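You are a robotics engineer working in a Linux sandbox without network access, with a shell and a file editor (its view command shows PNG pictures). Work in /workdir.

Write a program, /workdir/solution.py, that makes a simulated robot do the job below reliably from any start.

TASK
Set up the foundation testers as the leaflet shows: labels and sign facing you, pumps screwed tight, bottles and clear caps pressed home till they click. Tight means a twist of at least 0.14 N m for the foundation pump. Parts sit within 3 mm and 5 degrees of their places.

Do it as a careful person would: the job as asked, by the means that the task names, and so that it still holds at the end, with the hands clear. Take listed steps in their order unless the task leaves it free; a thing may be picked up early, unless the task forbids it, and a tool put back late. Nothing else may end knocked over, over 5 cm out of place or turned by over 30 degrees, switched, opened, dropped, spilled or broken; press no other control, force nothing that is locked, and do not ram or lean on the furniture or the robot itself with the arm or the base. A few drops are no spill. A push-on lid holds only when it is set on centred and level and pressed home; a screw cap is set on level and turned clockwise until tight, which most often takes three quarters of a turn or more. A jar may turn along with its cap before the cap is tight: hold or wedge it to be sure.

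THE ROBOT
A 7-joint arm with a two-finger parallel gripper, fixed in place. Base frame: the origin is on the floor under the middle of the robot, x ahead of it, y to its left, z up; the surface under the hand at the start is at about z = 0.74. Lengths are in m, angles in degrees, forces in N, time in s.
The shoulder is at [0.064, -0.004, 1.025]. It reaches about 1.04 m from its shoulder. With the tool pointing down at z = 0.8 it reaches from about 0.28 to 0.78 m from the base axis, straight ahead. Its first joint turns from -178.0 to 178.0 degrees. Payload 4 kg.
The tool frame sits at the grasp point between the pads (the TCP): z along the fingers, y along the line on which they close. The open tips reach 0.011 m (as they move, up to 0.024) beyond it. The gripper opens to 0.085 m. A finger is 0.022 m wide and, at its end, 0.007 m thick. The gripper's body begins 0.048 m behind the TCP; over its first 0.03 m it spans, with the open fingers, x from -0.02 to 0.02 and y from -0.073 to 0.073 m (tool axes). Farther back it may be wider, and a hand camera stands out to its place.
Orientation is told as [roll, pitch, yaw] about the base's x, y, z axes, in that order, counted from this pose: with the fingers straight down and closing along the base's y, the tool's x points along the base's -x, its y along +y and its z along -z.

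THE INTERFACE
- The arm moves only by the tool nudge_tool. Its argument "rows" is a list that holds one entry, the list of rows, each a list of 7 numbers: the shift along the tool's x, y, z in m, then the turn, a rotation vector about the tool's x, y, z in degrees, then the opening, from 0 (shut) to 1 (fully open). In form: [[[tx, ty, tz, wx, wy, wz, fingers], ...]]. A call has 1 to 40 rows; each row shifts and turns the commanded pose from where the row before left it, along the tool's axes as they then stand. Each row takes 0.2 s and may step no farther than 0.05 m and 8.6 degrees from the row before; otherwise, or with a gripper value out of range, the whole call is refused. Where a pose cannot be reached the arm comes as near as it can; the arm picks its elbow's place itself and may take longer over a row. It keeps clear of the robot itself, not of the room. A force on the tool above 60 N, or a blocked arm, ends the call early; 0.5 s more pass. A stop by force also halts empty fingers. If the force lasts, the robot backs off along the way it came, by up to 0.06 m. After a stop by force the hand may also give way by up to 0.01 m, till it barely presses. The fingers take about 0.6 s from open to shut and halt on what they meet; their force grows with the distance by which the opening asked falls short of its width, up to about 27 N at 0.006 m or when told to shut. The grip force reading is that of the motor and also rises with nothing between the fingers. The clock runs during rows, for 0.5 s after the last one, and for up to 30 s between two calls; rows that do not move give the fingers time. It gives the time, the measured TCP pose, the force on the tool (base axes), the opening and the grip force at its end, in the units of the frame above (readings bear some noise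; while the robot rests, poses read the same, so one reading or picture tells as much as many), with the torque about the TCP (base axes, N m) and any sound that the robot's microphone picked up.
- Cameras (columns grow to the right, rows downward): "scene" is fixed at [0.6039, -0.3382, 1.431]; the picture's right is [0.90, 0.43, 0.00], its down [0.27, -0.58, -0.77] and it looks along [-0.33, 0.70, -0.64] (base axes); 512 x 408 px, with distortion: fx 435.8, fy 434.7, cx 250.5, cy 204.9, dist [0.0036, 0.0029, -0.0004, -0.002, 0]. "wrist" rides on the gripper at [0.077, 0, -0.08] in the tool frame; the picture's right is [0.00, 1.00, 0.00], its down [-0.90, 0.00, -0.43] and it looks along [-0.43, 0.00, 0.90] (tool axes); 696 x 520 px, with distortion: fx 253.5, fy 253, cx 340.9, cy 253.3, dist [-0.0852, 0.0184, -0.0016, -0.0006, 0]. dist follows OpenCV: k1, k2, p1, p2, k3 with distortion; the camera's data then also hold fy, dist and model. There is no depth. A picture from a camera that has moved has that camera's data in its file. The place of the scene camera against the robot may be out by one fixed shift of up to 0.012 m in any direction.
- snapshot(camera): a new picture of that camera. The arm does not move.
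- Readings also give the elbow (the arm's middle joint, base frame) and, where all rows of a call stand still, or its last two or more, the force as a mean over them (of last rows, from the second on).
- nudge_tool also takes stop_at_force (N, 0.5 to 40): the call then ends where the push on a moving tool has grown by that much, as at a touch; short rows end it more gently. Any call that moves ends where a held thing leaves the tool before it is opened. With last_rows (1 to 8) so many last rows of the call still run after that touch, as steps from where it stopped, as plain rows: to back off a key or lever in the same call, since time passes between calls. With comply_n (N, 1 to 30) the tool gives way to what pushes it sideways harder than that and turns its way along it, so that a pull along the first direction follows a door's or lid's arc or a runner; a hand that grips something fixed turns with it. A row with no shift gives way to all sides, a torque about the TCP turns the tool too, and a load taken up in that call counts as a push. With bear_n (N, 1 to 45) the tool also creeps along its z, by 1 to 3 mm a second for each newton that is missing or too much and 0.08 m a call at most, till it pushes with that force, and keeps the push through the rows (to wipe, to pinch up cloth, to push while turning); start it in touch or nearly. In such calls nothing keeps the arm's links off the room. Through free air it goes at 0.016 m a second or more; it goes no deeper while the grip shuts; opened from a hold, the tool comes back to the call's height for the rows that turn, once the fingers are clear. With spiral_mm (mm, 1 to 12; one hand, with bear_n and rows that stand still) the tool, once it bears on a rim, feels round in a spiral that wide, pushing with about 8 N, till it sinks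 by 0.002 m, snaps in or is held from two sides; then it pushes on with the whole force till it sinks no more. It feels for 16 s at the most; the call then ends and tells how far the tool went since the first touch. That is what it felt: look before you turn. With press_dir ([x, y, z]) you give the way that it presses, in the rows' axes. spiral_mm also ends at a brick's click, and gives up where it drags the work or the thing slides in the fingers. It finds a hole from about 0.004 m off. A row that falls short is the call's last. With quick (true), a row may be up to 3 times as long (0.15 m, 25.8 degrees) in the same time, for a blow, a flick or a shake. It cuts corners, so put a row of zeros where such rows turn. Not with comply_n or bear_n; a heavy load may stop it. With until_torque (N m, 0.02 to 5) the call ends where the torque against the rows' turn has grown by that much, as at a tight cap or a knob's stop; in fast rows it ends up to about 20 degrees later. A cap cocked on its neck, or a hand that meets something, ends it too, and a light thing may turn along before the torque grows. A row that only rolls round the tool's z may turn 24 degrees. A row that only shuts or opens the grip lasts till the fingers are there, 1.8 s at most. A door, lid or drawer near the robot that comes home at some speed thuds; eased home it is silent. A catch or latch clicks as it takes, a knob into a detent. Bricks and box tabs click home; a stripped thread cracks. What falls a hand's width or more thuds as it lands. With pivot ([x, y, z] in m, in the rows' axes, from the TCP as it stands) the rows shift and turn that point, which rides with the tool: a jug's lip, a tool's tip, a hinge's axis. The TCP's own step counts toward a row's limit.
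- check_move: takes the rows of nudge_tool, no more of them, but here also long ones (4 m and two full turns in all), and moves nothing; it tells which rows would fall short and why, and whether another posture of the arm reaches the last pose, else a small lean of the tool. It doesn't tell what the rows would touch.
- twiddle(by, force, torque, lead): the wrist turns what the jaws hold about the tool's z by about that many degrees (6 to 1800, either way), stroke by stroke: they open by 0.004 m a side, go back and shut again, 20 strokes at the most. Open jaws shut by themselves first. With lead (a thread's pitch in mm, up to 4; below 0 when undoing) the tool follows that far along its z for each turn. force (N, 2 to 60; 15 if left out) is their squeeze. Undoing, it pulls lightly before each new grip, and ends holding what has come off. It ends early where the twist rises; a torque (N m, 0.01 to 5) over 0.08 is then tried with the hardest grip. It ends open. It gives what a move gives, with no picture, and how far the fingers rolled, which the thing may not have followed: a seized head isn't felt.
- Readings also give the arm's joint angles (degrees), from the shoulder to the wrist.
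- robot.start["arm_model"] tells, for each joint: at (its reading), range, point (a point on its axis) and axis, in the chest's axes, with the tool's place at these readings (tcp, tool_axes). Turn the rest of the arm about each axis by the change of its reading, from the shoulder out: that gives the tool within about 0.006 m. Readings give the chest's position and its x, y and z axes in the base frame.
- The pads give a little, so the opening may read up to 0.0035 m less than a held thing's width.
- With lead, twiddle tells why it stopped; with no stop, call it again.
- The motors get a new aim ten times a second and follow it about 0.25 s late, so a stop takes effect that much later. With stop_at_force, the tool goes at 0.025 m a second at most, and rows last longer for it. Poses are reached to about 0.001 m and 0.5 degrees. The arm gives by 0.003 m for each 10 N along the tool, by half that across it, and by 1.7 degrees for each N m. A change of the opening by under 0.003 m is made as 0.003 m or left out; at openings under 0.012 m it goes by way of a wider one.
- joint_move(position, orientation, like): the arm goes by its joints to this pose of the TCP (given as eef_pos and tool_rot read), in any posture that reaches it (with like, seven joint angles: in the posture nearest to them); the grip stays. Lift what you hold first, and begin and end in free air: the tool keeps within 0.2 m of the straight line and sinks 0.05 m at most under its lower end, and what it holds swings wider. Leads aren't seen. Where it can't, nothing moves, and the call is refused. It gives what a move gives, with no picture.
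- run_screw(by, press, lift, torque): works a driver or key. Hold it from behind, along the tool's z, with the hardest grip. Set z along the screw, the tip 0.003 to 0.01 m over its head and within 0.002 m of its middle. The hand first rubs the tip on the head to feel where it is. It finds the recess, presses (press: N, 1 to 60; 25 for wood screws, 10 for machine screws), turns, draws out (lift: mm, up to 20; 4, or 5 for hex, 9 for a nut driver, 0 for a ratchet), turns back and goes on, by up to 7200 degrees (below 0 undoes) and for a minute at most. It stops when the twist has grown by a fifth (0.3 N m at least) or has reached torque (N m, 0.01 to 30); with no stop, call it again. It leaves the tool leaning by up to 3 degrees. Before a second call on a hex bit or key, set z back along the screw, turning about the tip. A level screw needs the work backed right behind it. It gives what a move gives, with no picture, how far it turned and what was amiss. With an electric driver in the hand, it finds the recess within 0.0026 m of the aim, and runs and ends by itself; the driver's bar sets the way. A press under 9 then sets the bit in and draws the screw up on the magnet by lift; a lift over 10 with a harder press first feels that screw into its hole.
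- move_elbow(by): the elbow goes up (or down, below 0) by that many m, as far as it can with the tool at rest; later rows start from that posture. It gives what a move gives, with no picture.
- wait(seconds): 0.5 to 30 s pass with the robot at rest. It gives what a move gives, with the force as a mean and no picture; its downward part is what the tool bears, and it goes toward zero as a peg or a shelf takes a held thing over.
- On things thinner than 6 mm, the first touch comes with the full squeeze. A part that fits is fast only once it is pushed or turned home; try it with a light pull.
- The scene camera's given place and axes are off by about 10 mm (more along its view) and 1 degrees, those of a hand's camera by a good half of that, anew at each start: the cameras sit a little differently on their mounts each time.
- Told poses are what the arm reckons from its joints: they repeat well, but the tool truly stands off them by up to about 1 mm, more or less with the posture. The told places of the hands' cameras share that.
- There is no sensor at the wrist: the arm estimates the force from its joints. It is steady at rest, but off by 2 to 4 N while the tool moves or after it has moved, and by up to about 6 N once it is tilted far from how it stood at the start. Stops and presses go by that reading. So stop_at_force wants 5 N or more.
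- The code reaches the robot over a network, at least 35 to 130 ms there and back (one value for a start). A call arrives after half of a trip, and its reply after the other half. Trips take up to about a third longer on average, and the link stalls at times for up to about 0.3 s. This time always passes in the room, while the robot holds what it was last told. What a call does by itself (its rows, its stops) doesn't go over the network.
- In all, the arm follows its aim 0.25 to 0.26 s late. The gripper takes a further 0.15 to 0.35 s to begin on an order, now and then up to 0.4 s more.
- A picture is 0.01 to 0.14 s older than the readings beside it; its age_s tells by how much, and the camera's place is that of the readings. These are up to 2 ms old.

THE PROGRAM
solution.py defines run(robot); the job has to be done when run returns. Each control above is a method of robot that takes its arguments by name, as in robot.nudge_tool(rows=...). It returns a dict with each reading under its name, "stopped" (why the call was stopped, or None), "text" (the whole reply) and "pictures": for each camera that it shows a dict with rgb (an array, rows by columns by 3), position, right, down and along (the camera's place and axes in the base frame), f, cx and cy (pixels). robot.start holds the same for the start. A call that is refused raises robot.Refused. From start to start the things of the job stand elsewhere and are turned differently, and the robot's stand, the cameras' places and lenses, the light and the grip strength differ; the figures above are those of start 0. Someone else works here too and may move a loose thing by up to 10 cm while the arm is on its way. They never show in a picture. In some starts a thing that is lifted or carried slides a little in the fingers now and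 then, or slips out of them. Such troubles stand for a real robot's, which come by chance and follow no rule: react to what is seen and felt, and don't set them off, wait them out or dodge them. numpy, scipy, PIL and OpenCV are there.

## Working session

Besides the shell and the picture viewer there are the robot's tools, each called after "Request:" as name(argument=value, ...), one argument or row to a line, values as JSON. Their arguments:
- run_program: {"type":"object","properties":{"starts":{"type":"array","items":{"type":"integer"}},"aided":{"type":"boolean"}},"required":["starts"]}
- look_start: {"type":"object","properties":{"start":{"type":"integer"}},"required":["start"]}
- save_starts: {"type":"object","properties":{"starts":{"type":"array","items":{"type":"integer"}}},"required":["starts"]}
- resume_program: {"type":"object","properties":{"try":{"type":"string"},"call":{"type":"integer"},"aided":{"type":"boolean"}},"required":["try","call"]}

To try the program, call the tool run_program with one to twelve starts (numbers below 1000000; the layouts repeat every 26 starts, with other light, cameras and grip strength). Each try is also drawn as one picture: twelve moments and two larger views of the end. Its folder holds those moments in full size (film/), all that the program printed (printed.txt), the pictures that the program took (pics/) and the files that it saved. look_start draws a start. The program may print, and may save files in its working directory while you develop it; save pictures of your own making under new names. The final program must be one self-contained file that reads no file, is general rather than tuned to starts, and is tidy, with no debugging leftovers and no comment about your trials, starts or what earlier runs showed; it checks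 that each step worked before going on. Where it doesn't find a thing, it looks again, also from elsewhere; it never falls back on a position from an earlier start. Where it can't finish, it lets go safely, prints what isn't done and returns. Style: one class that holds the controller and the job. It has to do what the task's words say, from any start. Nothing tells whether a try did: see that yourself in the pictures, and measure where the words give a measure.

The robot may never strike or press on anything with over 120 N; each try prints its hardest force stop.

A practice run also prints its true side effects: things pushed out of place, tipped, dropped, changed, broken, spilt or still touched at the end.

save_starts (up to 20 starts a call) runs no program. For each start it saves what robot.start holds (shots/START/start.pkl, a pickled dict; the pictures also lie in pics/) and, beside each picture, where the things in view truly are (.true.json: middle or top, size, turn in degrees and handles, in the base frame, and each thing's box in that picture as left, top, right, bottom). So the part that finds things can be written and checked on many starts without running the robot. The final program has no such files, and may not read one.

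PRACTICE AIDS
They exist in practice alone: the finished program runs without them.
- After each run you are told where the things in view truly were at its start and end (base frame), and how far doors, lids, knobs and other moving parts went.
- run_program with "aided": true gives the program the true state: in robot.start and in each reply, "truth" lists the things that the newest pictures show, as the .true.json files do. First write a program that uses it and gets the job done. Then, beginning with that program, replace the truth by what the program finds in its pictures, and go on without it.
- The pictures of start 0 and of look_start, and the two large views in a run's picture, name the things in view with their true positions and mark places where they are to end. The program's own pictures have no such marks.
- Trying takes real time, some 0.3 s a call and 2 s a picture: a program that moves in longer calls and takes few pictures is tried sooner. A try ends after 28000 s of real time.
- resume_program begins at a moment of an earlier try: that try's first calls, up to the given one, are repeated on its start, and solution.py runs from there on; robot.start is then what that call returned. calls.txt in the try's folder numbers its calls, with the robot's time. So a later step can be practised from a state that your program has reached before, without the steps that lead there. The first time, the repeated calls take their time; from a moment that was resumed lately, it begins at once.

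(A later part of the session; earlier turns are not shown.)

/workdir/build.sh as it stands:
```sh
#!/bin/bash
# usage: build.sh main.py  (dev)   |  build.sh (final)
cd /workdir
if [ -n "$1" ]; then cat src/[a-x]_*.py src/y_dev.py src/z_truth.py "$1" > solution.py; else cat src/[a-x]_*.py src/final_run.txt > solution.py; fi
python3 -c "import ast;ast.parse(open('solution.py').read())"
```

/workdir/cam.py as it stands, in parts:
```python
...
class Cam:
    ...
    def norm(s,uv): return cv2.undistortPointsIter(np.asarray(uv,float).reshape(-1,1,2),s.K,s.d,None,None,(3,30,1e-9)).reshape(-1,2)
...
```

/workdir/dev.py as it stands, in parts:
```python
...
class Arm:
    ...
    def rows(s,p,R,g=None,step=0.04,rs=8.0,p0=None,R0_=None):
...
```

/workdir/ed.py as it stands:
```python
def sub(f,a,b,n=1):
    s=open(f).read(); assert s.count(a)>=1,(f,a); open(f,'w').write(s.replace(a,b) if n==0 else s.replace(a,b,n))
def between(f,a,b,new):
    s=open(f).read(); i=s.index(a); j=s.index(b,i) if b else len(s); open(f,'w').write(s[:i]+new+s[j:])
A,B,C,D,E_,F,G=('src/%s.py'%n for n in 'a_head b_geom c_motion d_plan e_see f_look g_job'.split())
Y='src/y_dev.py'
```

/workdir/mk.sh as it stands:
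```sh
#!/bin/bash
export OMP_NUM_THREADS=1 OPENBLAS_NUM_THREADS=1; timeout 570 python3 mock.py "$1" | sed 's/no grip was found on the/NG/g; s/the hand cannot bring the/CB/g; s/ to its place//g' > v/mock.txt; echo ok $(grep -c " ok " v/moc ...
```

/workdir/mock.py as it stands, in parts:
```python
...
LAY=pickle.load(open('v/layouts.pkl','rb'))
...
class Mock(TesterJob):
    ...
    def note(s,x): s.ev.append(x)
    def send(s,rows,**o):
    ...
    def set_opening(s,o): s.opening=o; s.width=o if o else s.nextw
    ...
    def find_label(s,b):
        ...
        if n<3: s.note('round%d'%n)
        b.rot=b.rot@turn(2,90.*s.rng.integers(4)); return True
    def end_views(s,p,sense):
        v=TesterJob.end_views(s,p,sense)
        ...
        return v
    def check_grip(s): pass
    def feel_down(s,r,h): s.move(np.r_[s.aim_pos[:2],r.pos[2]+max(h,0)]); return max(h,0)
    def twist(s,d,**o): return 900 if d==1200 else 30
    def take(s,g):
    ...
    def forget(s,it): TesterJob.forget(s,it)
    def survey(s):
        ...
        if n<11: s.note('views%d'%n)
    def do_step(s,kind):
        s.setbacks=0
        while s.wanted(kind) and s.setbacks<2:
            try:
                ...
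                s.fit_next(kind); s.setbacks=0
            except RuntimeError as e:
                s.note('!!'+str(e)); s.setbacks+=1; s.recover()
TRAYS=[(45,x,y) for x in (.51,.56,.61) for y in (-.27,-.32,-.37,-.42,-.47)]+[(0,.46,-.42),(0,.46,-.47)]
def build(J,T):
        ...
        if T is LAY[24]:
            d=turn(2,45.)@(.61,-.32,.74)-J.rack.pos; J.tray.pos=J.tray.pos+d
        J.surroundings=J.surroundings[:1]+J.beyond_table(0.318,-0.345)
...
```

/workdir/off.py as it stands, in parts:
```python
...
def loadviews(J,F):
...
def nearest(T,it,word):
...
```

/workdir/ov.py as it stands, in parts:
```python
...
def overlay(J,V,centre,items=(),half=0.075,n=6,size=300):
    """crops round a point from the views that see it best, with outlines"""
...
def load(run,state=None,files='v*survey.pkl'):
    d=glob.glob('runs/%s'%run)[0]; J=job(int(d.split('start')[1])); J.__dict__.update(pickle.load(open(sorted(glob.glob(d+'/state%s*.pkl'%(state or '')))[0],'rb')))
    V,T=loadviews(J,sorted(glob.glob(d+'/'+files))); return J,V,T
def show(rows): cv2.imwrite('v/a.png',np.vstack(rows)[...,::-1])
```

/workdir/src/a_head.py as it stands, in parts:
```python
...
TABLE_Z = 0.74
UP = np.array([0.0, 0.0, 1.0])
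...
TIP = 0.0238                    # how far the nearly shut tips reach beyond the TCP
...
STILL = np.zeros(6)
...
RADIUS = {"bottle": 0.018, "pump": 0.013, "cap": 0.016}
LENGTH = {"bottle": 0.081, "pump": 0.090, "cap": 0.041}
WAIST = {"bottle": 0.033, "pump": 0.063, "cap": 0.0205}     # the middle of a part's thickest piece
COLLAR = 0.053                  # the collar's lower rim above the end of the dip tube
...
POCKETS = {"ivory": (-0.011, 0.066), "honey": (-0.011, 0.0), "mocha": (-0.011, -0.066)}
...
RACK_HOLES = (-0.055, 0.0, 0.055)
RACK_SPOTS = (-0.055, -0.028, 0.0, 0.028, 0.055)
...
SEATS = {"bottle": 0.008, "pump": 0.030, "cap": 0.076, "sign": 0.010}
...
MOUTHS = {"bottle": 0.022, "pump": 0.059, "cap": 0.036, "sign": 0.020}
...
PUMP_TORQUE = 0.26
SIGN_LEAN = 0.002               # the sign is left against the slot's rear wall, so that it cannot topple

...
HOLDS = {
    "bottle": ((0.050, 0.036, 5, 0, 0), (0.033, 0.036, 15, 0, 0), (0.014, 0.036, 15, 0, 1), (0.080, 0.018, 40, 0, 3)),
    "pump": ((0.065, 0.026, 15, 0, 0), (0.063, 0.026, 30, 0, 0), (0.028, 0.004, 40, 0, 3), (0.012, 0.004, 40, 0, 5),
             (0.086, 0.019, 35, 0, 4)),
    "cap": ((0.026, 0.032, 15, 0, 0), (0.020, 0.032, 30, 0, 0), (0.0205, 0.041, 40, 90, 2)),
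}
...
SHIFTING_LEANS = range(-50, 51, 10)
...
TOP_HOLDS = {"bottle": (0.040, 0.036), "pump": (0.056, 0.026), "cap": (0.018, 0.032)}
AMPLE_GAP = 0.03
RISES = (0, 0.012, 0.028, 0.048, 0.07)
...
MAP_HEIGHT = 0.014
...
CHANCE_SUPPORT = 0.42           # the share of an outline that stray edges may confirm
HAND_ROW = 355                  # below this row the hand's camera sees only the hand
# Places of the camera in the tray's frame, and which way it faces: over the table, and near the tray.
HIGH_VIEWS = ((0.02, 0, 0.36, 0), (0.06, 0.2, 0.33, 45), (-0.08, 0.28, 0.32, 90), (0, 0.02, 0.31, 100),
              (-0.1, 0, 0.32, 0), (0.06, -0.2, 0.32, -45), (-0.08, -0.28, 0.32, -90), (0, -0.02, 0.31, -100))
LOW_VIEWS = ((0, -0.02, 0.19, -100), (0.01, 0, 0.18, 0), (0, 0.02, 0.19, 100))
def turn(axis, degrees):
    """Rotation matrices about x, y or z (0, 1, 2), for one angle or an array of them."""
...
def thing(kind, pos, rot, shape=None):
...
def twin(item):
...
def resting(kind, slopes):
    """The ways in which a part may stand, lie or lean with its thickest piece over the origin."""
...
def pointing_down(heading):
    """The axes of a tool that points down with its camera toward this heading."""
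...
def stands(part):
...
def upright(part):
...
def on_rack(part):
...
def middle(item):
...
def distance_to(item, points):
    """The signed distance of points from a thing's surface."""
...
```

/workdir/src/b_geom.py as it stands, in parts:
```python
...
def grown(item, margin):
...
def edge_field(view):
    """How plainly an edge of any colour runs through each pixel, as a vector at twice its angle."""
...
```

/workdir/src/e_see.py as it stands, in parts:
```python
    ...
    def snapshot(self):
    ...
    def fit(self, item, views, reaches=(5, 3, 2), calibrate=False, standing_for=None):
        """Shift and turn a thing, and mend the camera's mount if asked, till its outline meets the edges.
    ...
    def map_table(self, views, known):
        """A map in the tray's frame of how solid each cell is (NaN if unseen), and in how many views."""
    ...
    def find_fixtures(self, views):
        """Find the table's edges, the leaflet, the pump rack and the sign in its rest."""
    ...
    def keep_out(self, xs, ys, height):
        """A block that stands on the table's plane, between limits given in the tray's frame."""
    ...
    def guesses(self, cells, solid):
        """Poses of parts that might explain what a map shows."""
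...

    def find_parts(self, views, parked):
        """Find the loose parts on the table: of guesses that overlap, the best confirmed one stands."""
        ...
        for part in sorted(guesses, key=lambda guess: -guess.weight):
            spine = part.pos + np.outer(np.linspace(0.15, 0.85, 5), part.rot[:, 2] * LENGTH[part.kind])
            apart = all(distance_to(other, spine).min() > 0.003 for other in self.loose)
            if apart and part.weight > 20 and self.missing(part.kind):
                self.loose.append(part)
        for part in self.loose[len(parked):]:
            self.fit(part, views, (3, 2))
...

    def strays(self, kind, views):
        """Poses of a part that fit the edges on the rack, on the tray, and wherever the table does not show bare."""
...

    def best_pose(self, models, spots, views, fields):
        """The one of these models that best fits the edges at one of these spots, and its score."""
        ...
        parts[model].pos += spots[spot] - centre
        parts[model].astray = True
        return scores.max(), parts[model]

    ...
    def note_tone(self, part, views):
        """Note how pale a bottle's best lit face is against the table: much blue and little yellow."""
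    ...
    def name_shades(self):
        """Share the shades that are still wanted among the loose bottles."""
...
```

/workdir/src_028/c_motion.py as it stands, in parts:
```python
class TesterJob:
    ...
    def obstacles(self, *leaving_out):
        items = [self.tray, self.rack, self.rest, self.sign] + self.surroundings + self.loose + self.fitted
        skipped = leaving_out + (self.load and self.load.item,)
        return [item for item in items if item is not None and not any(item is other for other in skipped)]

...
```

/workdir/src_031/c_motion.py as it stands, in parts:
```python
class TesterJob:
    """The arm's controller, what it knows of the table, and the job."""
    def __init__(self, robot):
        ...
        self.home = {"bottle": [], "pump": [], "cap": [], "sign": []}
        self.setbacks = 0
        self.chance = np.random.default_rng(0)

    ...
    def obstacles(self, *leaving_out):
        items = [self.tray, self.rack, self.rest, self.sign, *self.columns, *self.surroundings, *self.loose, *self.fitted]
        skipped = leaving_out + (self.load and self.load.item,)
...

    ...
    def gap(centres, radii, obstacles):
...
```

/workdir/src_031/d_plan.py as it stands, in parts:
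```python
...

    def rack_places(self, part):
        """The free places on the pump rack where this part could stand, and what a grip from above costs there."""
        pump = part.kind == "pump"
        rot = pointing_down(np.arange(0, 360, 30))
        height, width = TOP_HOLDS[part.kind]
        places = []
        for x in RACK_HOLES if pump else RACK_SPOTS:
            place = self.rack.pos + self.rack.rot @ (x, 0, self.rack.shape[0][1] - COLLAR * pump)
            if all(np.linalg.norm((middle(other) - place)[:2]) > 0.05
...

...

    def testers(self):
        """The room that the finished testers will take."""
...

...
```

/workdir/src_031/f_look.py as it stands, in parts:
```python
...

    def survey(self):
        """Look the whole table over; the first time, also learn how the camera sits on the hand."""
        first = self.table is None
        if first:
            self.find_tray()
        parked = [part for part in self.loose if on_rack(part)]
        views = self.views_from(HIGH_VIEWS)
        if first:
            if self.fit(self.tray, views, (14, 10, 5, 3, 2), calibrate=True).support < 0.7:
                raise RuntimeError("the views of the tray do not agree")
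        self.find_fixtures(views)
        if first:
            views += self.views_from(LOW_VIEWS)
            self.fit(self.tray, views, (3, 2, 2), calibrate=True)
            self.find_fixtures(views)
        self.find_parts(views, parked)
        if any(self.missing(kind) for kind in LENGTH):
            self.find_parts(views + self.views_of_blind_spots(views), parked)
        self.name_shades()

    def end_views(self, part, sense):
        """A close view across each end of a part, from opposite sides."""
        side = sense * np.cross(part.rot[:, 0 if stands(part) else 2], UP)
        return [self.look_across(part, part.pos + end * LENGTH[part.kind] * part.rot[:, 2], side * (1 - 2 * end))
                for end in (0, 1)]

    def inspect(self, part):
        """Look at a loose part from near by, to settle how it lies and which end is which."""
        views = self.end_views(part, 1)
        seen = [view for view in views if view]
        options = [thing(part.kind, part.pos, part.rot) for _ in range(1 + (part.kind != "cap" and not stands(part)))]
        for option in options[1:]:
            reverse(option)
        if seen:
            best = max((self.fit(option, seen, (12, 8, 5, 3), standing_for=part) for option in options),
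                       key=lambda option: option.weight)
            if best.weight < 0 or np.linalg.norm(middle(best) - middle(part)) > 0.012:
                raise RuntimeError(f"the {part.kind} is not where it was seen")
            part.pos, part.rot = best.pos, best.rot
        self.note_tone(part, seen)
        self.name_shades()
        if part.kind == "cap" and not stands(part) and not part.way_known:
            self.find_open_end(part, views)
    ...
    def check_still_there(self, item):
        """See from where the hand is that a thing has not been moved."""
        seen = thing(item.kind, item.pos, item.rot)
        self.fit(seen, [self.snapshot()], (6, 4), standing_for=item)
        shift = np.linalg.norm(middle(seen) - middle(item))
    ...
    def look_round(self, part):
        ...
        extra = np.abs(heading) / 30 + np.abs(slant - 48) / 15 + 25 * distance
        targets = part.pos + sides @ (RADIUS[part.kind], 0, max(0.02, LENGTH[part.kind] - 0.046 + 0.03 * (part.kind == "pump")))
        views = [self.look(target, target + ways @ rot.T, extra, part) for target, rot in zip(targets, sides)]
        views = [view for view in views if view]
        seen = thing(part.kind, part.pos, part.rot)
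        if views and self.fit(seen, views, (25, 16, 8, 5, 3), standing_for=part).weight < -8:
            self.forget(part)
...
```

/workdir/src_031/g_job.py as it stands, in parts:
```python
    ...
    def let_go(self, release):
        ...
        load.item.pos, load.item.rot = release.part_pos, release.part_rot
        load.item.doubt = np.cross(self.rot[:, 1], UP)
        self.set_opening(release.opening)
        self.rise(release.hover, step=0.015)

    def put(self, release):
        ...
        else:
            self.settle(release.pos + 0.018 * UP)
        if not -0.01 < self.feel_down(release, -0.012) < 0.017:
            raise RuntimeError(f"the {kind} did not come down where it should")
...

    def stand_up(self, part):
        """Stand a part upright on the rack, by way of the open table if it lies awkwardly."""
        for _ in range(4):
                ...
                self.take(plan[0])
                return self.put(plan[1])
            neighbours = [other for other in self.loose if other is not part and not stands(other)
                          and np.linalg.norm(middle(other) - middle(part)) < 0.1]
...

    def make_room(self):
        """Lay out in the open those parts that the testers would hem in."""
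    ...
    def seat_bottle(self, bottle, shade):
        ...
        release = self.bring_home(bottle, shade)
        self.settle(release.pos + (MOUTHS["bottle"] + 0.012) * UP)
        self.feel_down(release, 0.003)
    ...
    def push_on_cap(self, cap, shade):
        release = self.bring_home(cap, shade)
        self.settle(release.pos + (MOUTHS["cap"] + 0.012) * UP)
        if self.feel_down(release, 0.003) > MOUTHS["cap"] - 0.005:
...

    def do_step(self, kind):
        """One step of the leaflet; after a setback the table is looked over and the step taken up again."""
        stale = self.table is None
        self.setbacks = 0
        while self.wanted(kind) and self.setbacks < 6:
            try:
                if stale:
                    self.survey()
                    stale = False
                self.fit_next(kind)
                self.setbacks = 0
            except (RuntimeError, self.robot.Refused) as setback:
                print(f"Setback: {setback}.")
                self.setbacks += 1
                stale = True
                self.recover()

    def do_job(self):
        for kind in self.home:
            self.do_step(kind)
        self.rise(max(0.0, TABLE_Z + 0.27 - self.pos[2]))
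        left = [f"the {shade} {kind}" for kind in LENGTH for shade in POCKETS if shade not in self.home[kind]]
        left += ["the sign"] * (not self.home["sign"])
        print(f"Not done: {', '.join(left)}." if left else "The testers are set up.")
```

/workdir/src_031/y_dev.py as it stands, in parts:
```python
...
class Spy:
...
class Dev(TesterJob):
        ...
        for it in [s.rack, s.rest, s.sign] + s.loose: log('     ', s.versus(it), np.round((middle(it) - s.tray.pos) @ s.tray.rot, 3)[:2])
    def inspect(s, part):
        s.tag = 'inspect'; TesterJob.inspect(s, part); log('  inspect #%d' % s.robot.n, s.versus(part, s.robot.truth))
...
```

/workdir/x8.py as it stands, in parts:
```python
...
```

View /workdir/v/a.png

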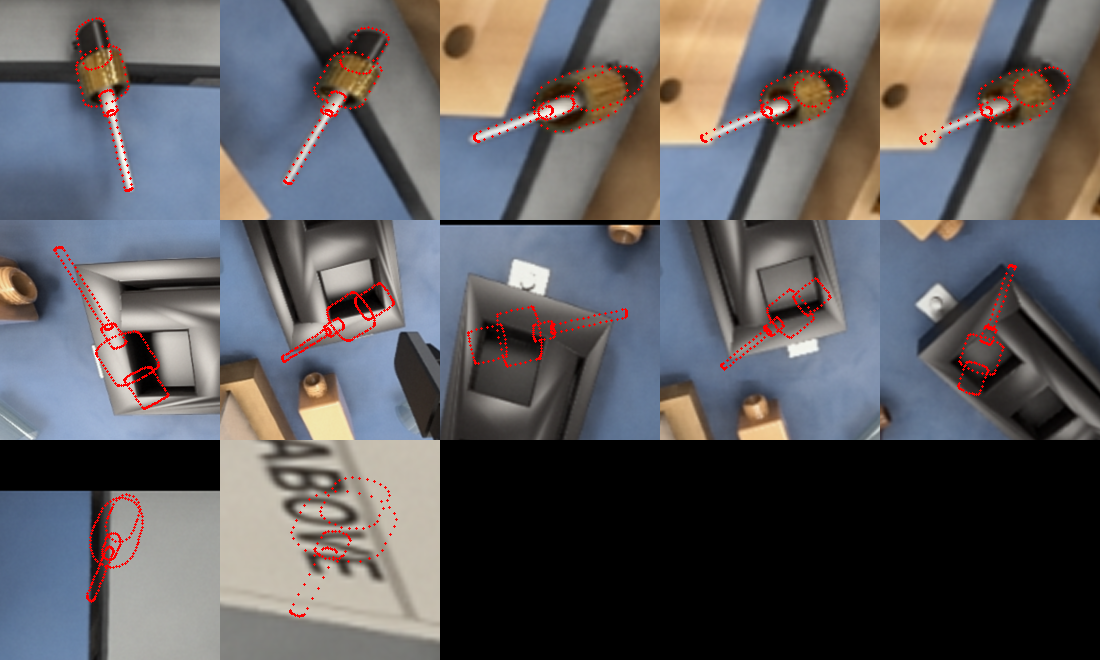

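```bash
cd /workdir && python3 - <<'E'
from ed import *
between(E_,'    def strays','    def best_pose','''    def seats_of(self, kind):
        """The holes in which a part may have come to stand."""
        seats = [self.at(*POCKETS[shade], SEATS[kind]) for shade in self.wanted(kind)]
        if kind == "pump":
            seats += [self.rack_place(kind, x) for x in RACK_HOLES]
        return [thing(kind, seat, self.tray.rot) for seat in seats]

    def strays(self, kind, views):
        """Lists of likely poses of a part: on the rack, on the tray, and wherever the table does not show bare."""
        cells, solid, _ = self.map_table(views, self.obstacles())
        cells, solid = cells[::2, ::2] - MAP_HEIGHT * UP, solid[::2, ::2]
        fields = [edge_field(view) for view in views]
        near_table = distance_to(self.table, cells + 0.03 * self.tray.rot[:, 1]) < 0.001
        floor = (near_table | (distance_to(self.table, cells) < 0.001)) & ~(solid < (0.12 if kind == "cap" else 0.6))
        tops = np.vstack([cells[distance_to(item, cells + 0.01 * UP) < 0] + item.shape[0][1] * UP
                          for item in (self.rack, self.tray)])
        for spots, slopes, found in ((tops, (0,), self.seats_of(kind)), (cells[floor], (0, 22, -22), [])):
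            for item in self.obstacles():
                if item.kind != "keep out":
                    spots = spots[distance_to(item, spots + RADIUS[kind] * UP) > 0.8 * RADIUS[kind]]
            models = list(resting(kind, slopes))
            tiles = np.round((spots - self.tray.pos) @ self.tray.rot / 0.15)
            poses = [self.best_pose(models, spots[(tiles == tile).all(1)], views, fields)
                     for tile in np.unique(tiles, axis=0)]
            found += [part for _, part in sorted(poses, key=lambda pose: -pose[0])[:8]]
            for part in found:
                part.astray = True
                self.fit(part, views, (5, 4, 3, 2, 2))
            yield sorted(found, key=lambda part: -part.weight)

''')
sub(E_,"        parts[model].astray = True\n","")
sub(E_,'''            spine = part.pos + np.outer(np.linspace(0.15, 0.85, 5), part.rot[:, 2] * LENGTH[part.kind])
            apart = all(distance_to(other, spine).min() > 0.003 for other in self.loose)
            if apart and part.weight > 20 and self.missing(part.kind):
                self.loose.append(part)
''','''            if self.may_be(part):
                self.loose.append(part)
''')
sub(E_,'''    def find_parts(''','''    def may_be(self, part):
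        """Whether a guess has enough to go on, is of a kind that is missing, and lies apart from the known parts."""
        spine = part.pos + np.outer(np.linspace(0.15, 0.85, 5), part.rot[:, 2] * LENGTH[part.kind])
        apart = all(distance_to(other, spine).min() > 0.003 for other in self.loose)
        return apart and part.weight > LIKELY_WEIGHT and self.missing(part.kind) > 0

    def find_parts(''')
sub(A,'''HAND_ROW = ''','''LIKELY_WEIGHT, SURE_WEIGHT = 20, 55     # the evidence for a part that earns a closer look, and that needs none
HAND_ROW = ''')
sub(D,'''    def rack_places(self, part):''','''    def rack_place(self, kind, x):
        """Where a part's lower end is when it stands on the pump rack; a pump hangs in a hole by its collar."""
        return self.rack.pos + self.rack.rot @ (x, 0, self.rack.shape[0][1] - COLLAR * (kind == "pump"))

    def rack_places(self, part):''')
sub(D,'''        pump = part.kind == "pump"
        rot = pointing_down(np.arange(0, 360, 30))''','''        rot = pointing_down(np.arange(0, 360, 30))''')
sub(D,'''        for x in RACK_HOLES if pump else RACK_SPOTS:
            place = self.rack.pos + self.rack.rot @ (x, 0, self.rack.shape[0][1] - COLLAR * pump)''','''        for x in RACK_HOLES if part.kind == "pump" else RACK_SPOTS:
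            place = self.rack_place(part.kind, x)''')
sub(D,'''    def testers(self):''','''    def plan_drag(self, part):
        """A pose of the shut finger tips on a lying part's back, and the way into more room, or None."""
        obstacles = self.obstacles(part)
        waist = part.pos + WAIST[part.kind] * part.rot[:, 2]
        ways = turn(2, np.arange(0, 360, 15))[..., 0]
        spine = np.linspace(part.pos, part.pos + LENGTH[part.kind] * part.rot[:, 2], 5)
        room = sum(self.gap(spine + reach * ways[:, None], np.zeros(5), [grown(item, 0.008) for item in obstacles])
                   - np.maximum(distance_to(self.table, (waist + 3 * reach * ways) * (1, 1, 0) + TABLE_Z * UP), 0)
                   for reach in (0.005, 0.015))
        way = ways[room.argmax()]
        lean, heading = np.array(list(product((0, 10, 20), range(0, 360, 15))), float).T
        rot = Rotation.from_rotvec(np.outer(lean, np.cross(UP, way)), degrees=True).as_matrix() @ pointing_down(heading)
        pos = waist + (RADIUS[part.kind] + 0.011 * np.sin(np.radians(lean)))[:, None] * UP - TIP * rot[..., 2]
        cost, postures = self.rate(pos, rot, RISES, 0.0, obstacles)
        cost += self.rate(pos + DRAG * way, rot, RISES, 0.0, obstacles)[0] + lean / 5 + 2 * np.abs(rot[..., 1] @ way)
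        i = cost.argmin()
        return Record(pos=pos[i], rot=rot[i], posture=postures[i], way=way) if np.isfinite(cost[i]) else None

    def testers(self):''')
sub(A,'AMPLE_GAP = ','DRAG = 0.02\nAMPLE_GAP = ')
between(F,'    def survey(self)','    def end_views','''    def survey(self):
        """Look the whole table over; the first time, also learn how the camera sits on the hand."""
        first = self.table is None
        if first:
            self.find_tray()
        else:
            self.surroundings.append(self.keep_out((-0.25, 0.3), (-0.35, 0.35), 0.15))
        parked = [part for part in self.loose if on_rack(part)]
        views = self.views_from(HIGH_VIEWS)
        if first and self.fit(self.tray, views, (14, 10, 5, 3, 2), calibrate=True).support < 0.7:
            raise RuntimeError("the views of the tray do not agree")
        self.find_fixtures(views)
        if first:
            views += self.views_from(LOW_VIEWS)
            self.fit(self.tray, views, (3, 2, 2), calibrate=True)
            self.find_fixtures(views)
        self.find_parts(views, parked)
        if self.doubtful() or any(self.missing(kind) for kind in LENGTH):
            self.search(views, parked)
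        self.name_shades()
        self.surveyed = True

    def doubtful(self):
        return [part for part in self.loose if not on_rack(part) and part.weight < SURE_WEIGHT]

    def search(self, views, parked):
        """Look more closely for the parts that do not show plainly, keeping clear of what may stand on the rack."""
        self.surroundings.append(thing("keep out", self.rack.pos, self.rack.rot, ((0.06, 0.15, 0.095, 0.04),)))
        views = views + self.views_of_blind_spots(views)
        self.find_parts(views, parked)
        for part in self.doubtful():
            self.confirm(part)
        for kind in LENGTH:
            lists = self.strays(kind, views)
            while self.missing(kind) and (guesses := next(lists, None)) is not None:
                for part in filter(self.may_be, guesses[:4]):
                    self.loose.append(part)
                    self.note_tone(part, views)
                    self.confirm(part)
                    part.astray = not stands(part)
        self.surroundings.pop()

    def confirm(self, part):
        """Keep a part only if it shows from near by too."""
        views = [view for view in self.end_views(part, 1) if view]
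        if views and self.fit(twin(part), views, (5, 3, 2), standing_for=part).support < 0.55:
            self.forget(part)

''')
sub(F,'''        options = [thing(part.kind, part.pos, part.rot) for _ in range(1 + (part.kind != "cap" and not stands(part)))]''','''        options = [twin(part) for _ in range(1 + (part.kind != "cap" and not stands(part)))]''')
sub(F,'''            best = max((self.fit(option, seen, (12, 8, 5, 3), standing_for=part) for option in options),
                       key=lambda option: option.weight)
            if best.weight < 0 or np.linalg.norm(middle(best) - middle(part)) > 0.012:
''','''            reaches = (5, 3, 2) if part.astray else (12, 8, 5, 3)
            best = max((self.fit(option, seen, reaches, standing_for=part) for option in options),
                       key=lambda option: option.weight)
            if best.weight < 0 or np.linalg.norm(middle(best) - middle(part)) > 0.012:
                self.forget(part)
''')
sub(F,'''        if part.kind == "cap" and not stands(part) and not part.way_known:''','''        if part.kind == "cap" and not (stands(part) or part.way_known or part.astray):''')
sub(F,'''        seen = thing(item.kind, item.pos, item.rot)
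        self.fit(seen, [self.snapshot()], (6, 4), standing_for=item)''','''        seen = self.fit(twin(item), [self.snapshot()], (6, 4), standing_for=item)''')
sub(F,'''        targets = part.pos + sides @ (RADIUS[part.kind], 0, max(0.02, LENGTH[part.kind] - 0.046 + 0.03 * (part.kind == "pump")))''','''        targets = part.pos + sides @ (RADIUS[part.kind], 0, WAIST[part.kind])''')
sub(F,'''        seen = thing(part.kind, part.pos, part.rot)
        if views and self.fit''','''        seen = twin(part)
        if views and self.fit''')
sub(C,"        self.setbacks = 0\n        self.chance","        self.surveyed = False\n        self.setbacks = 0\n        self.chance")
sub(C,'''        items = [self.tray, self.rack, self.rest, self.sign, *self.columns, *self.surroundings, *self.loose, *self.fitted]''','''        items = [self.tray, self.rack, self.rest, self.sign]
        items += self.columns + self.surroundings + self.loose + self.fitted''')
sub(G,'''        load.item.doubt = np.cross(self.rot[:, 1], UP)
''','''        load.item.doubt = np.cross(self.rot[:, 1], UP)
        load.item.astray &= release is load.origin
''')
sub(G,'''            self.settle(release.pos + 0.018 * UP)
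        if not -0.01 < self.feel_down(release, -0.012) < 0.017:''','''            self.settle(release.pos + SLIDE * UP)
        if not -0.015 < self.feel_down(release, -0.018) < SLIDE:''')
sub(A,'DRAG = ','SLIDE = 0.03                    # how much lower than reckoned a part may hang in the fingers\nDRAG = ')
sub(G,'''        self.settle(release.pos + (MOUTHS["bottle"] + 0.012) * UP)''','''        self.settle(release.pos + (MOUTHS["bottle"] + SLIDE) * UP)''')
sub(G,'''        self.settle(release.pos + (MOUTHS["cap"] + 0.012) * UP)''','''        self.settle(release.pos + (MOUTHS["cap"] + SLIDE) * UP)''')
between(G,'    def stand_up','    def make_room','''    def drag(self, part):
        """Draw a lying part a little way out of a tight spot, with the shut finger tips on its back."""
        plan = not stands(part) and self.plan_drag(part)
        if not plan:
            raise RuntimeError(f"no grip was found on the {part.kind}")
        self.set_opening(0)
        self.travel(plan.pos + RISES[-1] * UP, plan.rot, plan.posture)
        self.move(plan.pos + 0.01 * UP, stop_at_force=12)
        self.move(plan.pos - 0.006 * UP, step=0.002, stop_at_force=5)
        step = np.r_[self.rot.T @ plan.way * DRAG / 10, 0, 0, 0]
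        self.send([STILL] * 3 + [step] * 10, bear_n=6, press_dir=(self.rot.T @ -UP).tolist())
        self.rise(RISES[-1], step=0.01)
        self.survey()

    def stand_up(self, part):
        """Stand a part upright on the rack, by way of the open table if it lies awkwardly; gives whether it stands."""
        for _ in range(4):
            self.inspect(part)
            if upright(part):
                return True
            plan = (part.kind != "cap" or part.way_known) and self.plan_righting(part)
            shift = (not plan or plan[0].cost > 8) and self.plan_shift(part)
            if plan and (not shift or plan[0].cost < shift[0].cost + 3):
                self.take(plan[0])
                self.put(plan[1])
                return True
            neighbours = [other for other in self.loose if other is not part and not stands(other)
                          and np.linalg.norm(middle(other) - middle(part)) < 0.1]
            shift = shift or next(filter(None, map(self.plan_shift, neighbours)), None)
            if not shift:
                break
            self.take(shift[0])
            self.put(shift[1])
        self.drag(part)
        raise RuntimeError(f"the {part.kind} lay too tight for a grip")

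''')
sub(G,'''        self.rise(RISES[-1], step=0.01)
        self.survey()
''','''        self.rise(RISES[-1], step=0.01)
''')
sub(G,'''awkwardly; gives whether it stands."""''','''awkwardly."""''')
sub(G,'''                return True
            plan''','''                return
            plan''')
sub(G,'''                self.put(plan[1])
                return True''','''                return self.put(plan[1])''')
between(G,'    def do_step',None,'''    def do_step(self, kind):
        """One step of the leaflet; after a setback the table is looked over and the step taken up again."""
        self.setbacks = 0
        while self.wanted(kind) and self.setbacks < MOST_SETBACKS:
            try:
                if not self.surveyed:
                    self.survey()
                self.fit_next(kind)
                self.setbacks = 0
            except (RuntimeError, self.robot.Refused) as setback:
                print(f"Setback: {setback}.")
                self.setbacks += 1
                self.surveyed = False
                self.recover()

    def withdraw(self):
        """Take the hand well clear of the work."""
        try:
            if self.table and self.look_down(*HIGH_VIEWS[0]):
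                return
        except (RuntimeError, self.robot.Refused):
            self.hold_here()
        self.rise(np.clip(TABLE_Z + 0.27 - self.pos[2], 0, 0.05), stop_at_force=15)

    def do_job(self):
        for kind in self.home:
            self.do_step(kind)
        self.withdraw()
        left = [f"the {shade} {kind}" for kind in LENGTH for shade in POCKETS if shade not in self.home[kind]]
        left += ["the sign"] * (not self.home["sign"])
        print(f"Not done: {', '.join(left)}." if left else "The testers are set up.")
''')
sub(A,'SIGN_LEAN = ','MOST_SETBACKS = 6               # in a row, before a step is given up\nSIGN_LEAN = ')
sub(Y,'''    def inspect(s, part):''','''    def confirm(s, part):
        s.tag = 'confirm'; log('  confirm #%d' % s.robot.n, 'astray' * part.astray, s.versus(part), np.round((middle(part) - s.tray.pos) @ s.tray.rot, 3)); TesterJob.confirm(s, part); s.tag = 'survey'
    def drag(s, part):
        log('  drag #%d' % s.robot.n); TesterJob.drag(s, part); s.peek(part, 'dragged')
    def inspect(s, part):''')
E
cat > t21.py <<'E'
from ov import *
def test(run,kind,state,files):
    J,V,T=load(run,state,files)
    for it in J.obstacles()+[J.table]: it.astray=False
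    J.loose=[p for p in J.loose if p.weight>47]
    t=time.time(); rows=[]
    for S in J.strays(kind,V):
        for p in S[:3]:
            n=nearest(T,p,kind)
            print(run,kind,'%.0fs'%(time.time()-t),len(S),'sup %.2f w %d'%(p.support,p.weight),np.round((middle(p)-J.tray.pos)@J.tray.rot,3),'tilt %.0f'%np.degrees(np.arccos(p.rot[2,2])),'err',np.round((n['centre']-middle(p))*1000,1),n['tilt'])
        rows.append(overlay(J,V,middle(S[0]),[S[0]],n=5,size=220))
    return rows
if __name__=='__main__':
    show(test('028_start52','bottle','0118','v0[01][018-9]*survey.pkl')+test('031_start21','pump',None,'v*survey.pkl'))
E
ls runs/028_start52/v*survey.pkl | head -40 | xargs -n1 basename | cut -c2-5 | tr '\n' ' '; echo; sed -i "s/'v0\[01\]\[018-9\]\*survey.pkl'/'v0[01][0189]?_survey.pkl'/" t21.py; sed -n 30,46p runs/028_start52/log.txt | cut -c1-150
```

```text
0002 0005 0007 0009 0011 0013 0015 0017 0019 0021 0023 0025 0027 0078 0080 0082 0084 0086 0088 0090 0092 0096 0098 0103 0106 0110 0112 0116 0118 0263 0265 0267 0269 0271 0273 0275 0277 0424 0426 0428 
      print 68 2.5
  label True bot^i=i-0.17 d(-0.2,-0.8,-0.5) y89 t0 s0.85/142
  take #68 t=139 bottle cost 1.0 lean - open 0.076 [  2.  29. -20.  91.  11.  62. 154.]
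      #73 nudge_tool {} z=0.9186 F=[-0.5, -1.0, -1.5] w=0.0000 ['stopped in row 5: the held thing left the tool; the commanded pose is now the measure
!! SETBACK #73 the bottle slipped out of the fingers
survey #118 t=232 (105s) gain 1.02 tray sup 0.95 yaw 45.04 [0.4109 0.3615 0.74  ] [-1.3  1.6 -0.2  0.8 -0.   0.1]
      rac^ d(0.4,-0.1,0.0) y90 t0 s0.92/215 [-0.036 -0.235]
      res^ d(-0.3,-0.0,0.0) y90 t0 s1.00/160 [0.099 0.24 ]
      sig^ d(1.1,-0.0,0.0) y90 t1 s0.00/0 [0.099 0.24 ]
      pum d(-0.9,-0.2,0.0) y-90 t90 s0.84/261 [-0.076 -0.015]
      both=h-0.44 d(-0.5,0.1,0.0) y-0 t90 s0.94/235 [-0.137  0.116]
      botm=m-0.82 d(0.4,0.2,0.0) y1 t90 s0.94/171 [-0.159 -0.109]
      pum d(1.0,-0.3,0.0) y91 t90 s0.78/134 [-0.043 -0.315]
      cap d(-1.1,-0.6,0.0) y-2 t90 s0.81/125 [-0.129 -0.016]
      pum d(-0.2,0.3,0.0) y-89 t90 s0.71/98 [-0.154 -0.281]
      cap d(0.5,1.5,0.0) y-179 t90 s0.68/81 [ 0.032 -0.158]
      cap d(1.3,-0.8,0.0) y179 t90 s0.77/64 [-0.181  0.249]
```

```bash
cd /workdir && python3 - <<'E'
from ed import *
sub('ov.py',"V,T=loadviews(J,sorted(glob.glob(d+'/'+files))); return J,V,T","V,T=loadviews(J,sorted(glob.glob(d+'/'+files)) if isinstance(files,str) else [f for f in sorted(glob.glob(d+'/v*.pkl')) if files[0]<=int(f.split('/')[-1][1:5])<=files[1]]); return J,V,T")
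sub('t21.py',"'v0[01][0189]?_survey.pkl'","(78,118)")
E
OMP_NUM_THREADS=1 python3 t21.py
```

```text
028_start52 bottle 10s 9 sup 0.82 w 89 [-0.094 -0.241  0.103] tilt 0 err [ 0.   0.7 -0.5] 0
028_start52 bottle 10s 9 sup 0.52 w 27 [-0.01   0.001  0.048] tilt 0 err [-171.3   -9.   -30.5] 90
028_start52 bottle 10s 9 sup 0.46 w 17 [-0.01  -0.028  0.042] tilt 74 err [ -47.8 -162.2  -24.3] 90
028_start52 bottle 42s 8 sup 0.47 w 15 [-0.063 -0.377  0.015] tilt 92 err [-118.3   75.8   86.7] 0
028_start52 bottle 42s 8 sup 0.44 w 7 [-0.166 -0.379  0.013] tilt 97 err [-46.4 149.8  89. ] 0
028_start52 bottle 42s 8 sup 0.39 w -4 [ 0.229 -0.377  0.016] tilt 90 err [-324.5 -130.7   86.3] 0
031_start21 pump 16s 9 sup 0.35 w -30 [-0.019 -0.241  0.064] tilt 90 err [-91.3  12.5 -51.4] 90
031_start21 pump 16s 9 sup 0.23 w -33 [-0.088 -0.239  0.054] tilt 0 err [-41.2  60.1 -40.7] 90
031_start21 pump 16s 9 sup 0.17 w -39 [ 0.025 -0.243  0.054] tilt 0 err [-124.3  -16.5  -40.7] 90
031_start21 pump 73s 8 sup 0.77 w 118 [-0.121 -0.332  0.018] tilt 104 err [-0.2 -0.1 -1. ] 101
031_start21 pump 73s 8 sup 0.68 w 12 [ 0.314 -0.166  0.014] tilt 100 err [-201.   -85.8   -1.1] 90
031_start21 pump 73s 8 sup 0.46 w 4 [ 0.294 -0.359  0.006] tilt 122 err [-323.1   65.7    7.2] 90
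```

View /workdir/v/a.png

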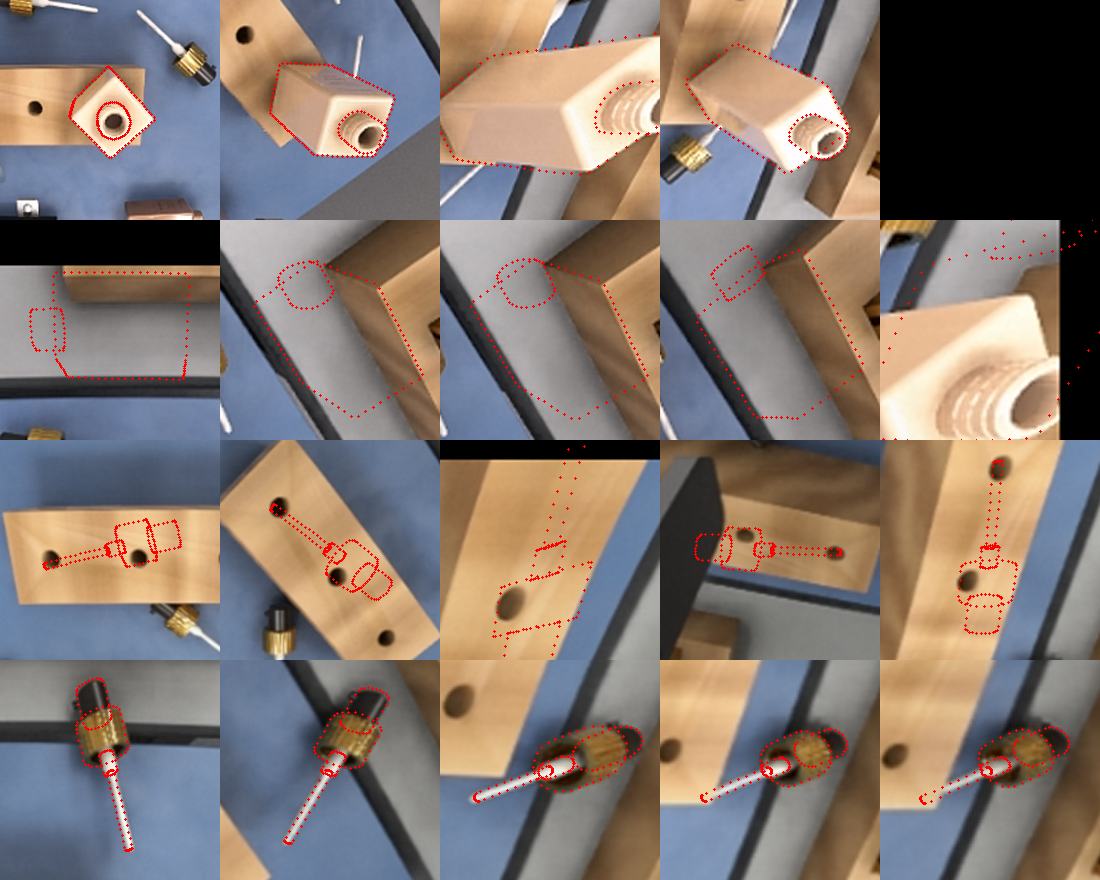

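```bash
cd /workdir && python3 - <<'E'
from ed import *
sub('mock.py',"            except RuntimeError as e:\n                s.note('!!'+str(e))","            except RuntimeError as e:\n                s.note('!!'+str(e))")
sub('mock.py',"    def check_grip(s): pass\n","    def drag(s,p):\n        pl=s.plan_drag(p); TesterJob.drag(s,p); p.pos=p.pos+0.01*pl.way; s.note('DRAG')\n")
sub('mock.py',"s.setbacks<2:","s.setbacks<4:")
E
./mk.sh "list(range(26))+[100,113]"
```

```text
ok 27 of 28
24 FAIL cpu10(r1) t263 B3 b0 !!NG bottle !!NG bottle !!NG bottle !!NG bottle P7 p1 C5 c0 s3 [('bottle', [0.099, 0.305], 0.82), ('bottle', [0.046, 0.077], 0.7)]
100 ok cpu22(r3) t669 B1 b0 B3 b0 B1 B1 b0 P4 P5 p0 P1 P5 p0 DRAG !!the pump lay too tight for a grip P9 P6 p1 C1 c0 C2 c0 r5 C6 C1 c0 s0 
113 ok cpu24(r3) t618 B2 b0 B2 b0 B0 B1 b0 P0 P5 p1 P0 P5 p1 DRAG !!the pump lay too tight for a grip P9 P6 p1 C2 c0 C2 c0 C3 c0 s0 
```

```bash
cd /workdir && head -14 runs/027_start50/log.txt | cut -c1-140; python3 - <<'E'
from mock import *
for t in LAY[24]: print(t['name'],np.round(turn(2,-45.)@t['centre'],3),t['yaw'])
J=Mock(24,LAY[24]); build(J,J.T); print(J.tray.pos, J.rack.pos)
E
```

```text
survey #48 t=101 (161s) gain 1.09 tray sup 0.95 yaw 45.08 [0.5164 0.3975 0.74  ] [ 2.5 -2.3 -4.  -0.7  0.1  0.1]
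      rac^ d(-0.1,-0.8,0.0) y90 t0 s0.88/220 [-0.084 -0.251]
      res^ d(-0.3,-1.2,0.0) y90 t0 s1.00/183 [0.099 0.24 ]
      sig^ d(1.1,-1.2,0.0) y90 t1 s0.00/0 [0.099 0.24 ]
      pum d(-1.1,-1.4,0.0) y-90 t90 s0.81/257 [ 0.088 -0.2  ]
      pum d(-0.3,-1.2,0.0) y90 t90 s0.79/241 [-0.142 -0.088]
      botm=m-1.27 d(-0.6,-1.5,0.0) y-0 t90 s0.67/205 [0.095 0.061]
      both=h-0.62 d(1.1,0.1,0.0) y-0 t90 s0.84/189 [-0.074  0.206]
      boti=i-0.14 d(-0.0,-0.2,0.0) y-0 t90 s0.80/121 [0.182 0.277]
      cap d(1.1,-0.8,0.0) y178 t90 s0.70/112 [0.012 0.175]
      cap d(-0.7,-1.0,0.0) y179 t90 s0.68/109 [-0.085  0.106]
      cap d(-0.0,0.9,0.0) y177 t90 s0.72/94 [-0.055 -0.139]
      pum d(1.6,-1.4,0.0) y88 t90 s0.70/69 [-0.099 -0.206]
== sign #48 t=101
tester sign [0.746 0.155 0.824] -45.0
square ivory bottle [0.828 0.193 0.758] -14.0
foundation pump [ 0.504 -0.173  0.753] -97.0
clear pump cap [0.659 0.091 0.756] -69.0
square honey bottle [0.573 0.122 0.758] -111.0
foundation pump [ 0.549 -0.291  0.753] -46.0
clear pump cap [0.56  0.021 0.756] -2.0
square mocha bottle [ 0.74  -0.025  0.758] 150.0
foundation pump [ 0.733 -0.285  0.753] 3.0
clear pump cap [ 0.591 -0.222  0.756] -25.0
sign rest [0.745 0.155 0.753] -45.0
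pump rack [ 0.562 -0.336  0.771] -54.0
leaflet [ 0.897 -0.078  0.873] -46.0
[0.5485 0.4169 0.74  ] [0.635 0.16  0.74 ]
```

```bash
cd /workdir && python3 - <<'E'
from ed import *
sub('mock.py',"d=turn(2,45.)@(.61,-.32,.74)-J.rack.pos; J.tray.pos=J.tray.pos+d","J.tray.pos=np.array([.5164,.3975,.74]); J.tray.rot=S=turn(2,45.); J.surroundings=[thing('leaflet',J.at(.152,0.008)+S@turn(1,27.)@[0.05,0,0],S@turn(1,27.))]")
E
./mk.sh "[24,21,9,25]" . ; ./build.sh x8.py
```

```text
ok 3 of 4
24 FAIL cpu25(r3) t522 B3 r5 b0 !!NG bottle !!NG bottle !!NG bottle B0 B2 b1 !!NG bottle !!NG bottle !!NG bottle !!NG bottle IKFAIL P7 p1 P1 P5 p0 C5 c0 C2 c0 s3 [('bottle', [0.182, 0.277], 0.82)]
21 ok cpu27(r2) t591 B1 b0 B3 b0 B3 b0 P5 p0 P1 P5 p0 P0 P5 p0 C2 c0 C3 c0 C0 C1 c0 s1 
9 ok cpu22(r3) t652 B2 b0 B4 B1 b0 B0 B1 b0 P5 p0 P6 p1 P0 P5 p0 C2 c0 C0 C1 c0 C0 C1 c0 s0 
25 ok cpu18(r2) t583 B1 b0 B2 b0 B1 B1 b0 P5 p0 P6 p1 P7 P5 p0 C2 c0 C1 c0 C2 c0 s5 
```

```bash
cd /workdir && cat > t22.py <<'E'
from mock import *
J=Mock(24,LAY[24]); build(J,J.T); J.table=thing('table',J.at(0.039,0),J.tray.rot,((-0.001,0,0.279,0.345),))
b=[p for p in J.loose if p.shade=='ivory'][0]
print('axis in tray',J.tray.rot.T@b.rot[:,2],'shoulder',(J.root-J.tray.pos)@J.tray.rot)
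for hold,width in ((0.05,.036),(0.033,.036),(0.014,.036),(0.076,.018)):
    lean,roll,spin=np.array(list(product(range(-80,81,5),range(-45,46,5),(0,180))),float).T
    pos,rot,depth=J.side_grip(b,hold,width+.011,lean,roll,spin)
    c0,_=J.rate(pos,rot,(0,0.03),width+.011,[]); c1,_=J.rate(pos,rot,(0,0.012,0.03),width+.011,J.obstacles());c2,_=J.rate(pos,rot,RISES,width+.011,J.obstacles())
    ok=depth>0.0025
    print(hold,'ik',(np.isfinite(c0)&ok).sum(),'free3',(np.isfinite(c1)&ok).sum(),'free7',(np.isfinite(c2)&ok).sum())
    k=np.flatnonzero(np.isfinite(c0)&ok); print('  ik leans',sorted(set(lean[k])))
    for i in np.flatnonzero(np.isfinite(c1))[:8]: print('   ',lean[i],roll[i],spin[i],'%.1f %.1f d%.4f'%(c1[i],c2[i],depth[i]))
print(J.limits)
E
python3 t22.py; python3 - <<'E'
import os,sys; os.chdir('/workdir'); sys.path.insert(0,'.')
import cv2,numpy as np
a=cv2.imread('shots/24/pics/000_scene.png'); b=cv2.imread('shots/24/pics/000_wrist.png')
cv2.imwrite('v/a.png',np.hstack([cv2.resize(a,(653,520)),b]))
E
```

```text
axis in tray [ 0.515  -0.8572  0.    ] shoulder [-0.6039  0.0416  0.1563]
0.05 ik 16 free3 0 free7 0
  ik leans [np.float64(-25.0), np.float64(-20.0), np.float64(-15.0), np.float64(-10.0), np.float64(-5.0), np.float64(0.0), np.float64(5.0)]
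0.033 ik 18 free3 0 free7 0
  ik leans [np.float64(-25.0), np.float64(-20.0), np.float64(-15.0), np.float64(-10.0), np.float64(-5.0), np.float64(0.0), np.float64(5.0), np.float64(10.0)]
0.014 ik 20 free3 0 free7 0
  ik leans [np.float64(-25.0), np.float64(-20.0), np.float64(-15.0), np.float64(-10.0), np.float64(-5.0), np.float64(0.0), np.float64(5.0), np.float64(10.0)]
0.076 ik 50 free3 0 free7 0
  ik leans [np.float64(-40.0), np.float64(-35.0), np.float64(-30.0), np.float64(-25.0), np.float64(-20.0), np.float64(-15.0), np.float64(-10.0), np.float64(-5.0), np.float64(0.0), np.float64(5.0), np.float64(10.0)]
[[-175.  175.]
 [-126.  126.]
 [-175.  175.]
 [   2.  145.]
 [-175.  175.]
 [-117.  117.]
 [-175.  175.]]
```

View /workdir/v/a.png

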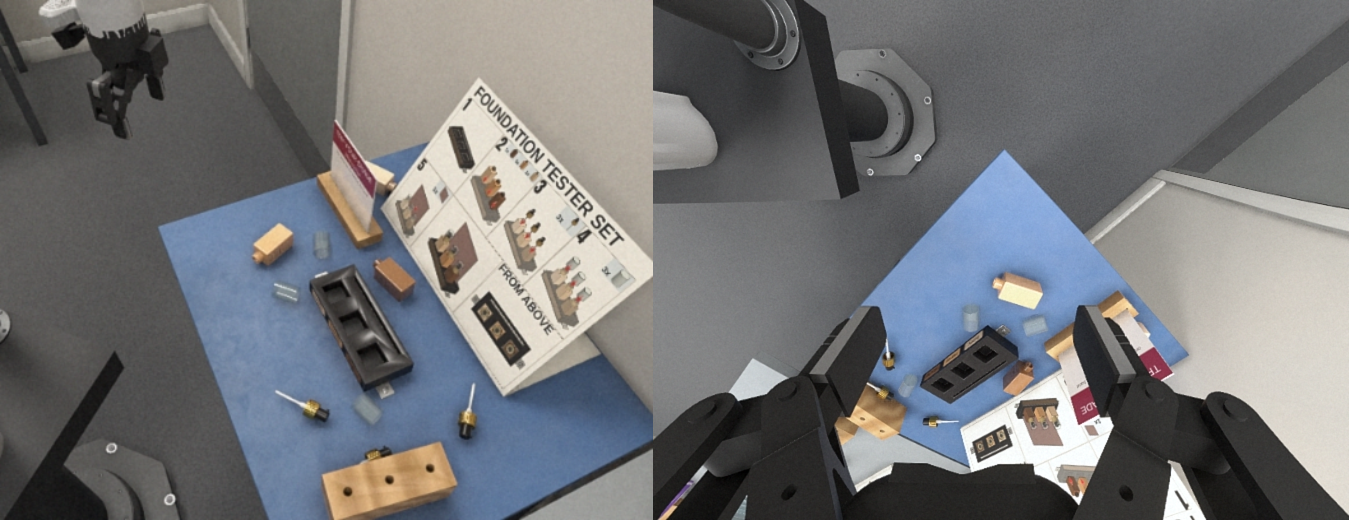

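```bash
cd /workdir && cat > t22.py <<'E'
from mock import *
J=Mock(24,LAY[24]); build(J,J.T); J.table=thing('table',J.at(0.039,0),J.tray.rot,((-0.001,0,0.279,0.345),))
b=[p for p in J.loose if p.shade=='ivory'][0]; J.sign=None
for hold,width in ((0.05,.036),(0.033,.036),(0.014,.036),(0.080,.018)):
    lean,roll,spin=np.array(list(product(range(-50,51,10),range(-60,61,5),(0,180))),float).T
    pos,rot,depth=J.side_grip(b,hold,width+.011,lean,roll,spin)
    c0,_=J.rate(pos,rot,(0,0.03),width+.011,[]); c1,_=J.rate(pos,rot,(0,0.012,0.03),width+.011,J.obstacles());c2,_=J.rate(pos,rot,RISES,width+.011,J.obstacles())
    ok=depth>0.0025
    print(hold,'ik',(np.isfinite(c0)&ok).sum(),'free3',(np.isfinite(c1)&ok).sum(),'free7',(np.isfinite(c2)&ok).sum())
    for i in sorted(np.flatnonzero(np.isfinite(c1)),key=lambda i:abs(roll[i])+c1[i])[:7]: print('   ',lean[i],roll[i],spin[i],'%.1f %.1f %.1f d%.4f'%(c0[i],c1[i],c2[i],depth[i]))
print([ (round(g.cost,1),g.lean) for g in J.side_grips(b,HOLDS['bottle'],SHIFTING_LEANS)])
s=J.plan_shift(b); print(s and (s[0].cost,s[1].cost))
E
python3 t22.py
```

```text
0.05 ik 8 free3 3 free7 2
    -30.0 15.0 0.0 2.2 6.8 7.6 d0.0024
    -30.0 15.0 180.0 2.3 6.9 7.6 d0.0024
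    -20.0 15.0 0.0 2.4 7.0 8.2 d0.0041
    -20.0 15.0 180.0 2.4 7.0 8.2 d0.0041
    -40.0 15.0 0.0 3.8 8.4 8.9 d0.0007
    -40.0 15.0 180.0 3.8 8.4 8.9 d0.0007
    -10.0 15.0 0.0 5.7 10.4 inf d0.0058
0.033 ik 10 free3 4 free7 2
    -20.0 15.0 0.0 2.0 6.6 7.6 d0.0041
    -20.0 15.0 180.0 2.0 6.6 7.6 d0.0041
    -30.0 15.0 0.0 2.1 6.7 7.3 d0.0024
    -30.0 15.0 180.0 2.1 6.7 7.4 d0.0024
    -10.0 15.0 180.0 3.4 8.0 inf d0.0058
    -10.0 15.0 0.0 3.4 8.0 inf d0.0058
    -40.0 15.0 0.0 3.8 8.5 9.0 d0.0007
0.014 ik 10 free3 4 free7 4
    -20.0 15.0 0.0 1.7 6.3 7.1 d0.0041
    -20.0 15.0 180.0 1.7 6.3 7.1 d0.0041
    -30.0 15.0 0.0 2.0 6.6 7.2 d0.0024
    -30.0 15.0 180.0 2.0 6.6 7.3 d0.0024
    -10.0 15.0 0.0 2.5 7.1 8.7 d0.0058
    -10.0 15.0 180.0 2.5 7.1 8.6 d0.0058
0.08 ik 30 free3 0 free7 0
[(np.float64(6.6), np.float64(-20.0)), (np.float64(6.6), np.float64(-20.0)), (np.float64(10.3), np.float64(-10.0)), (np.float64(10.3), np.float64(-10.0))]
(np.float64(6.598916504304393), np.float64(1.4445831147604338))
```

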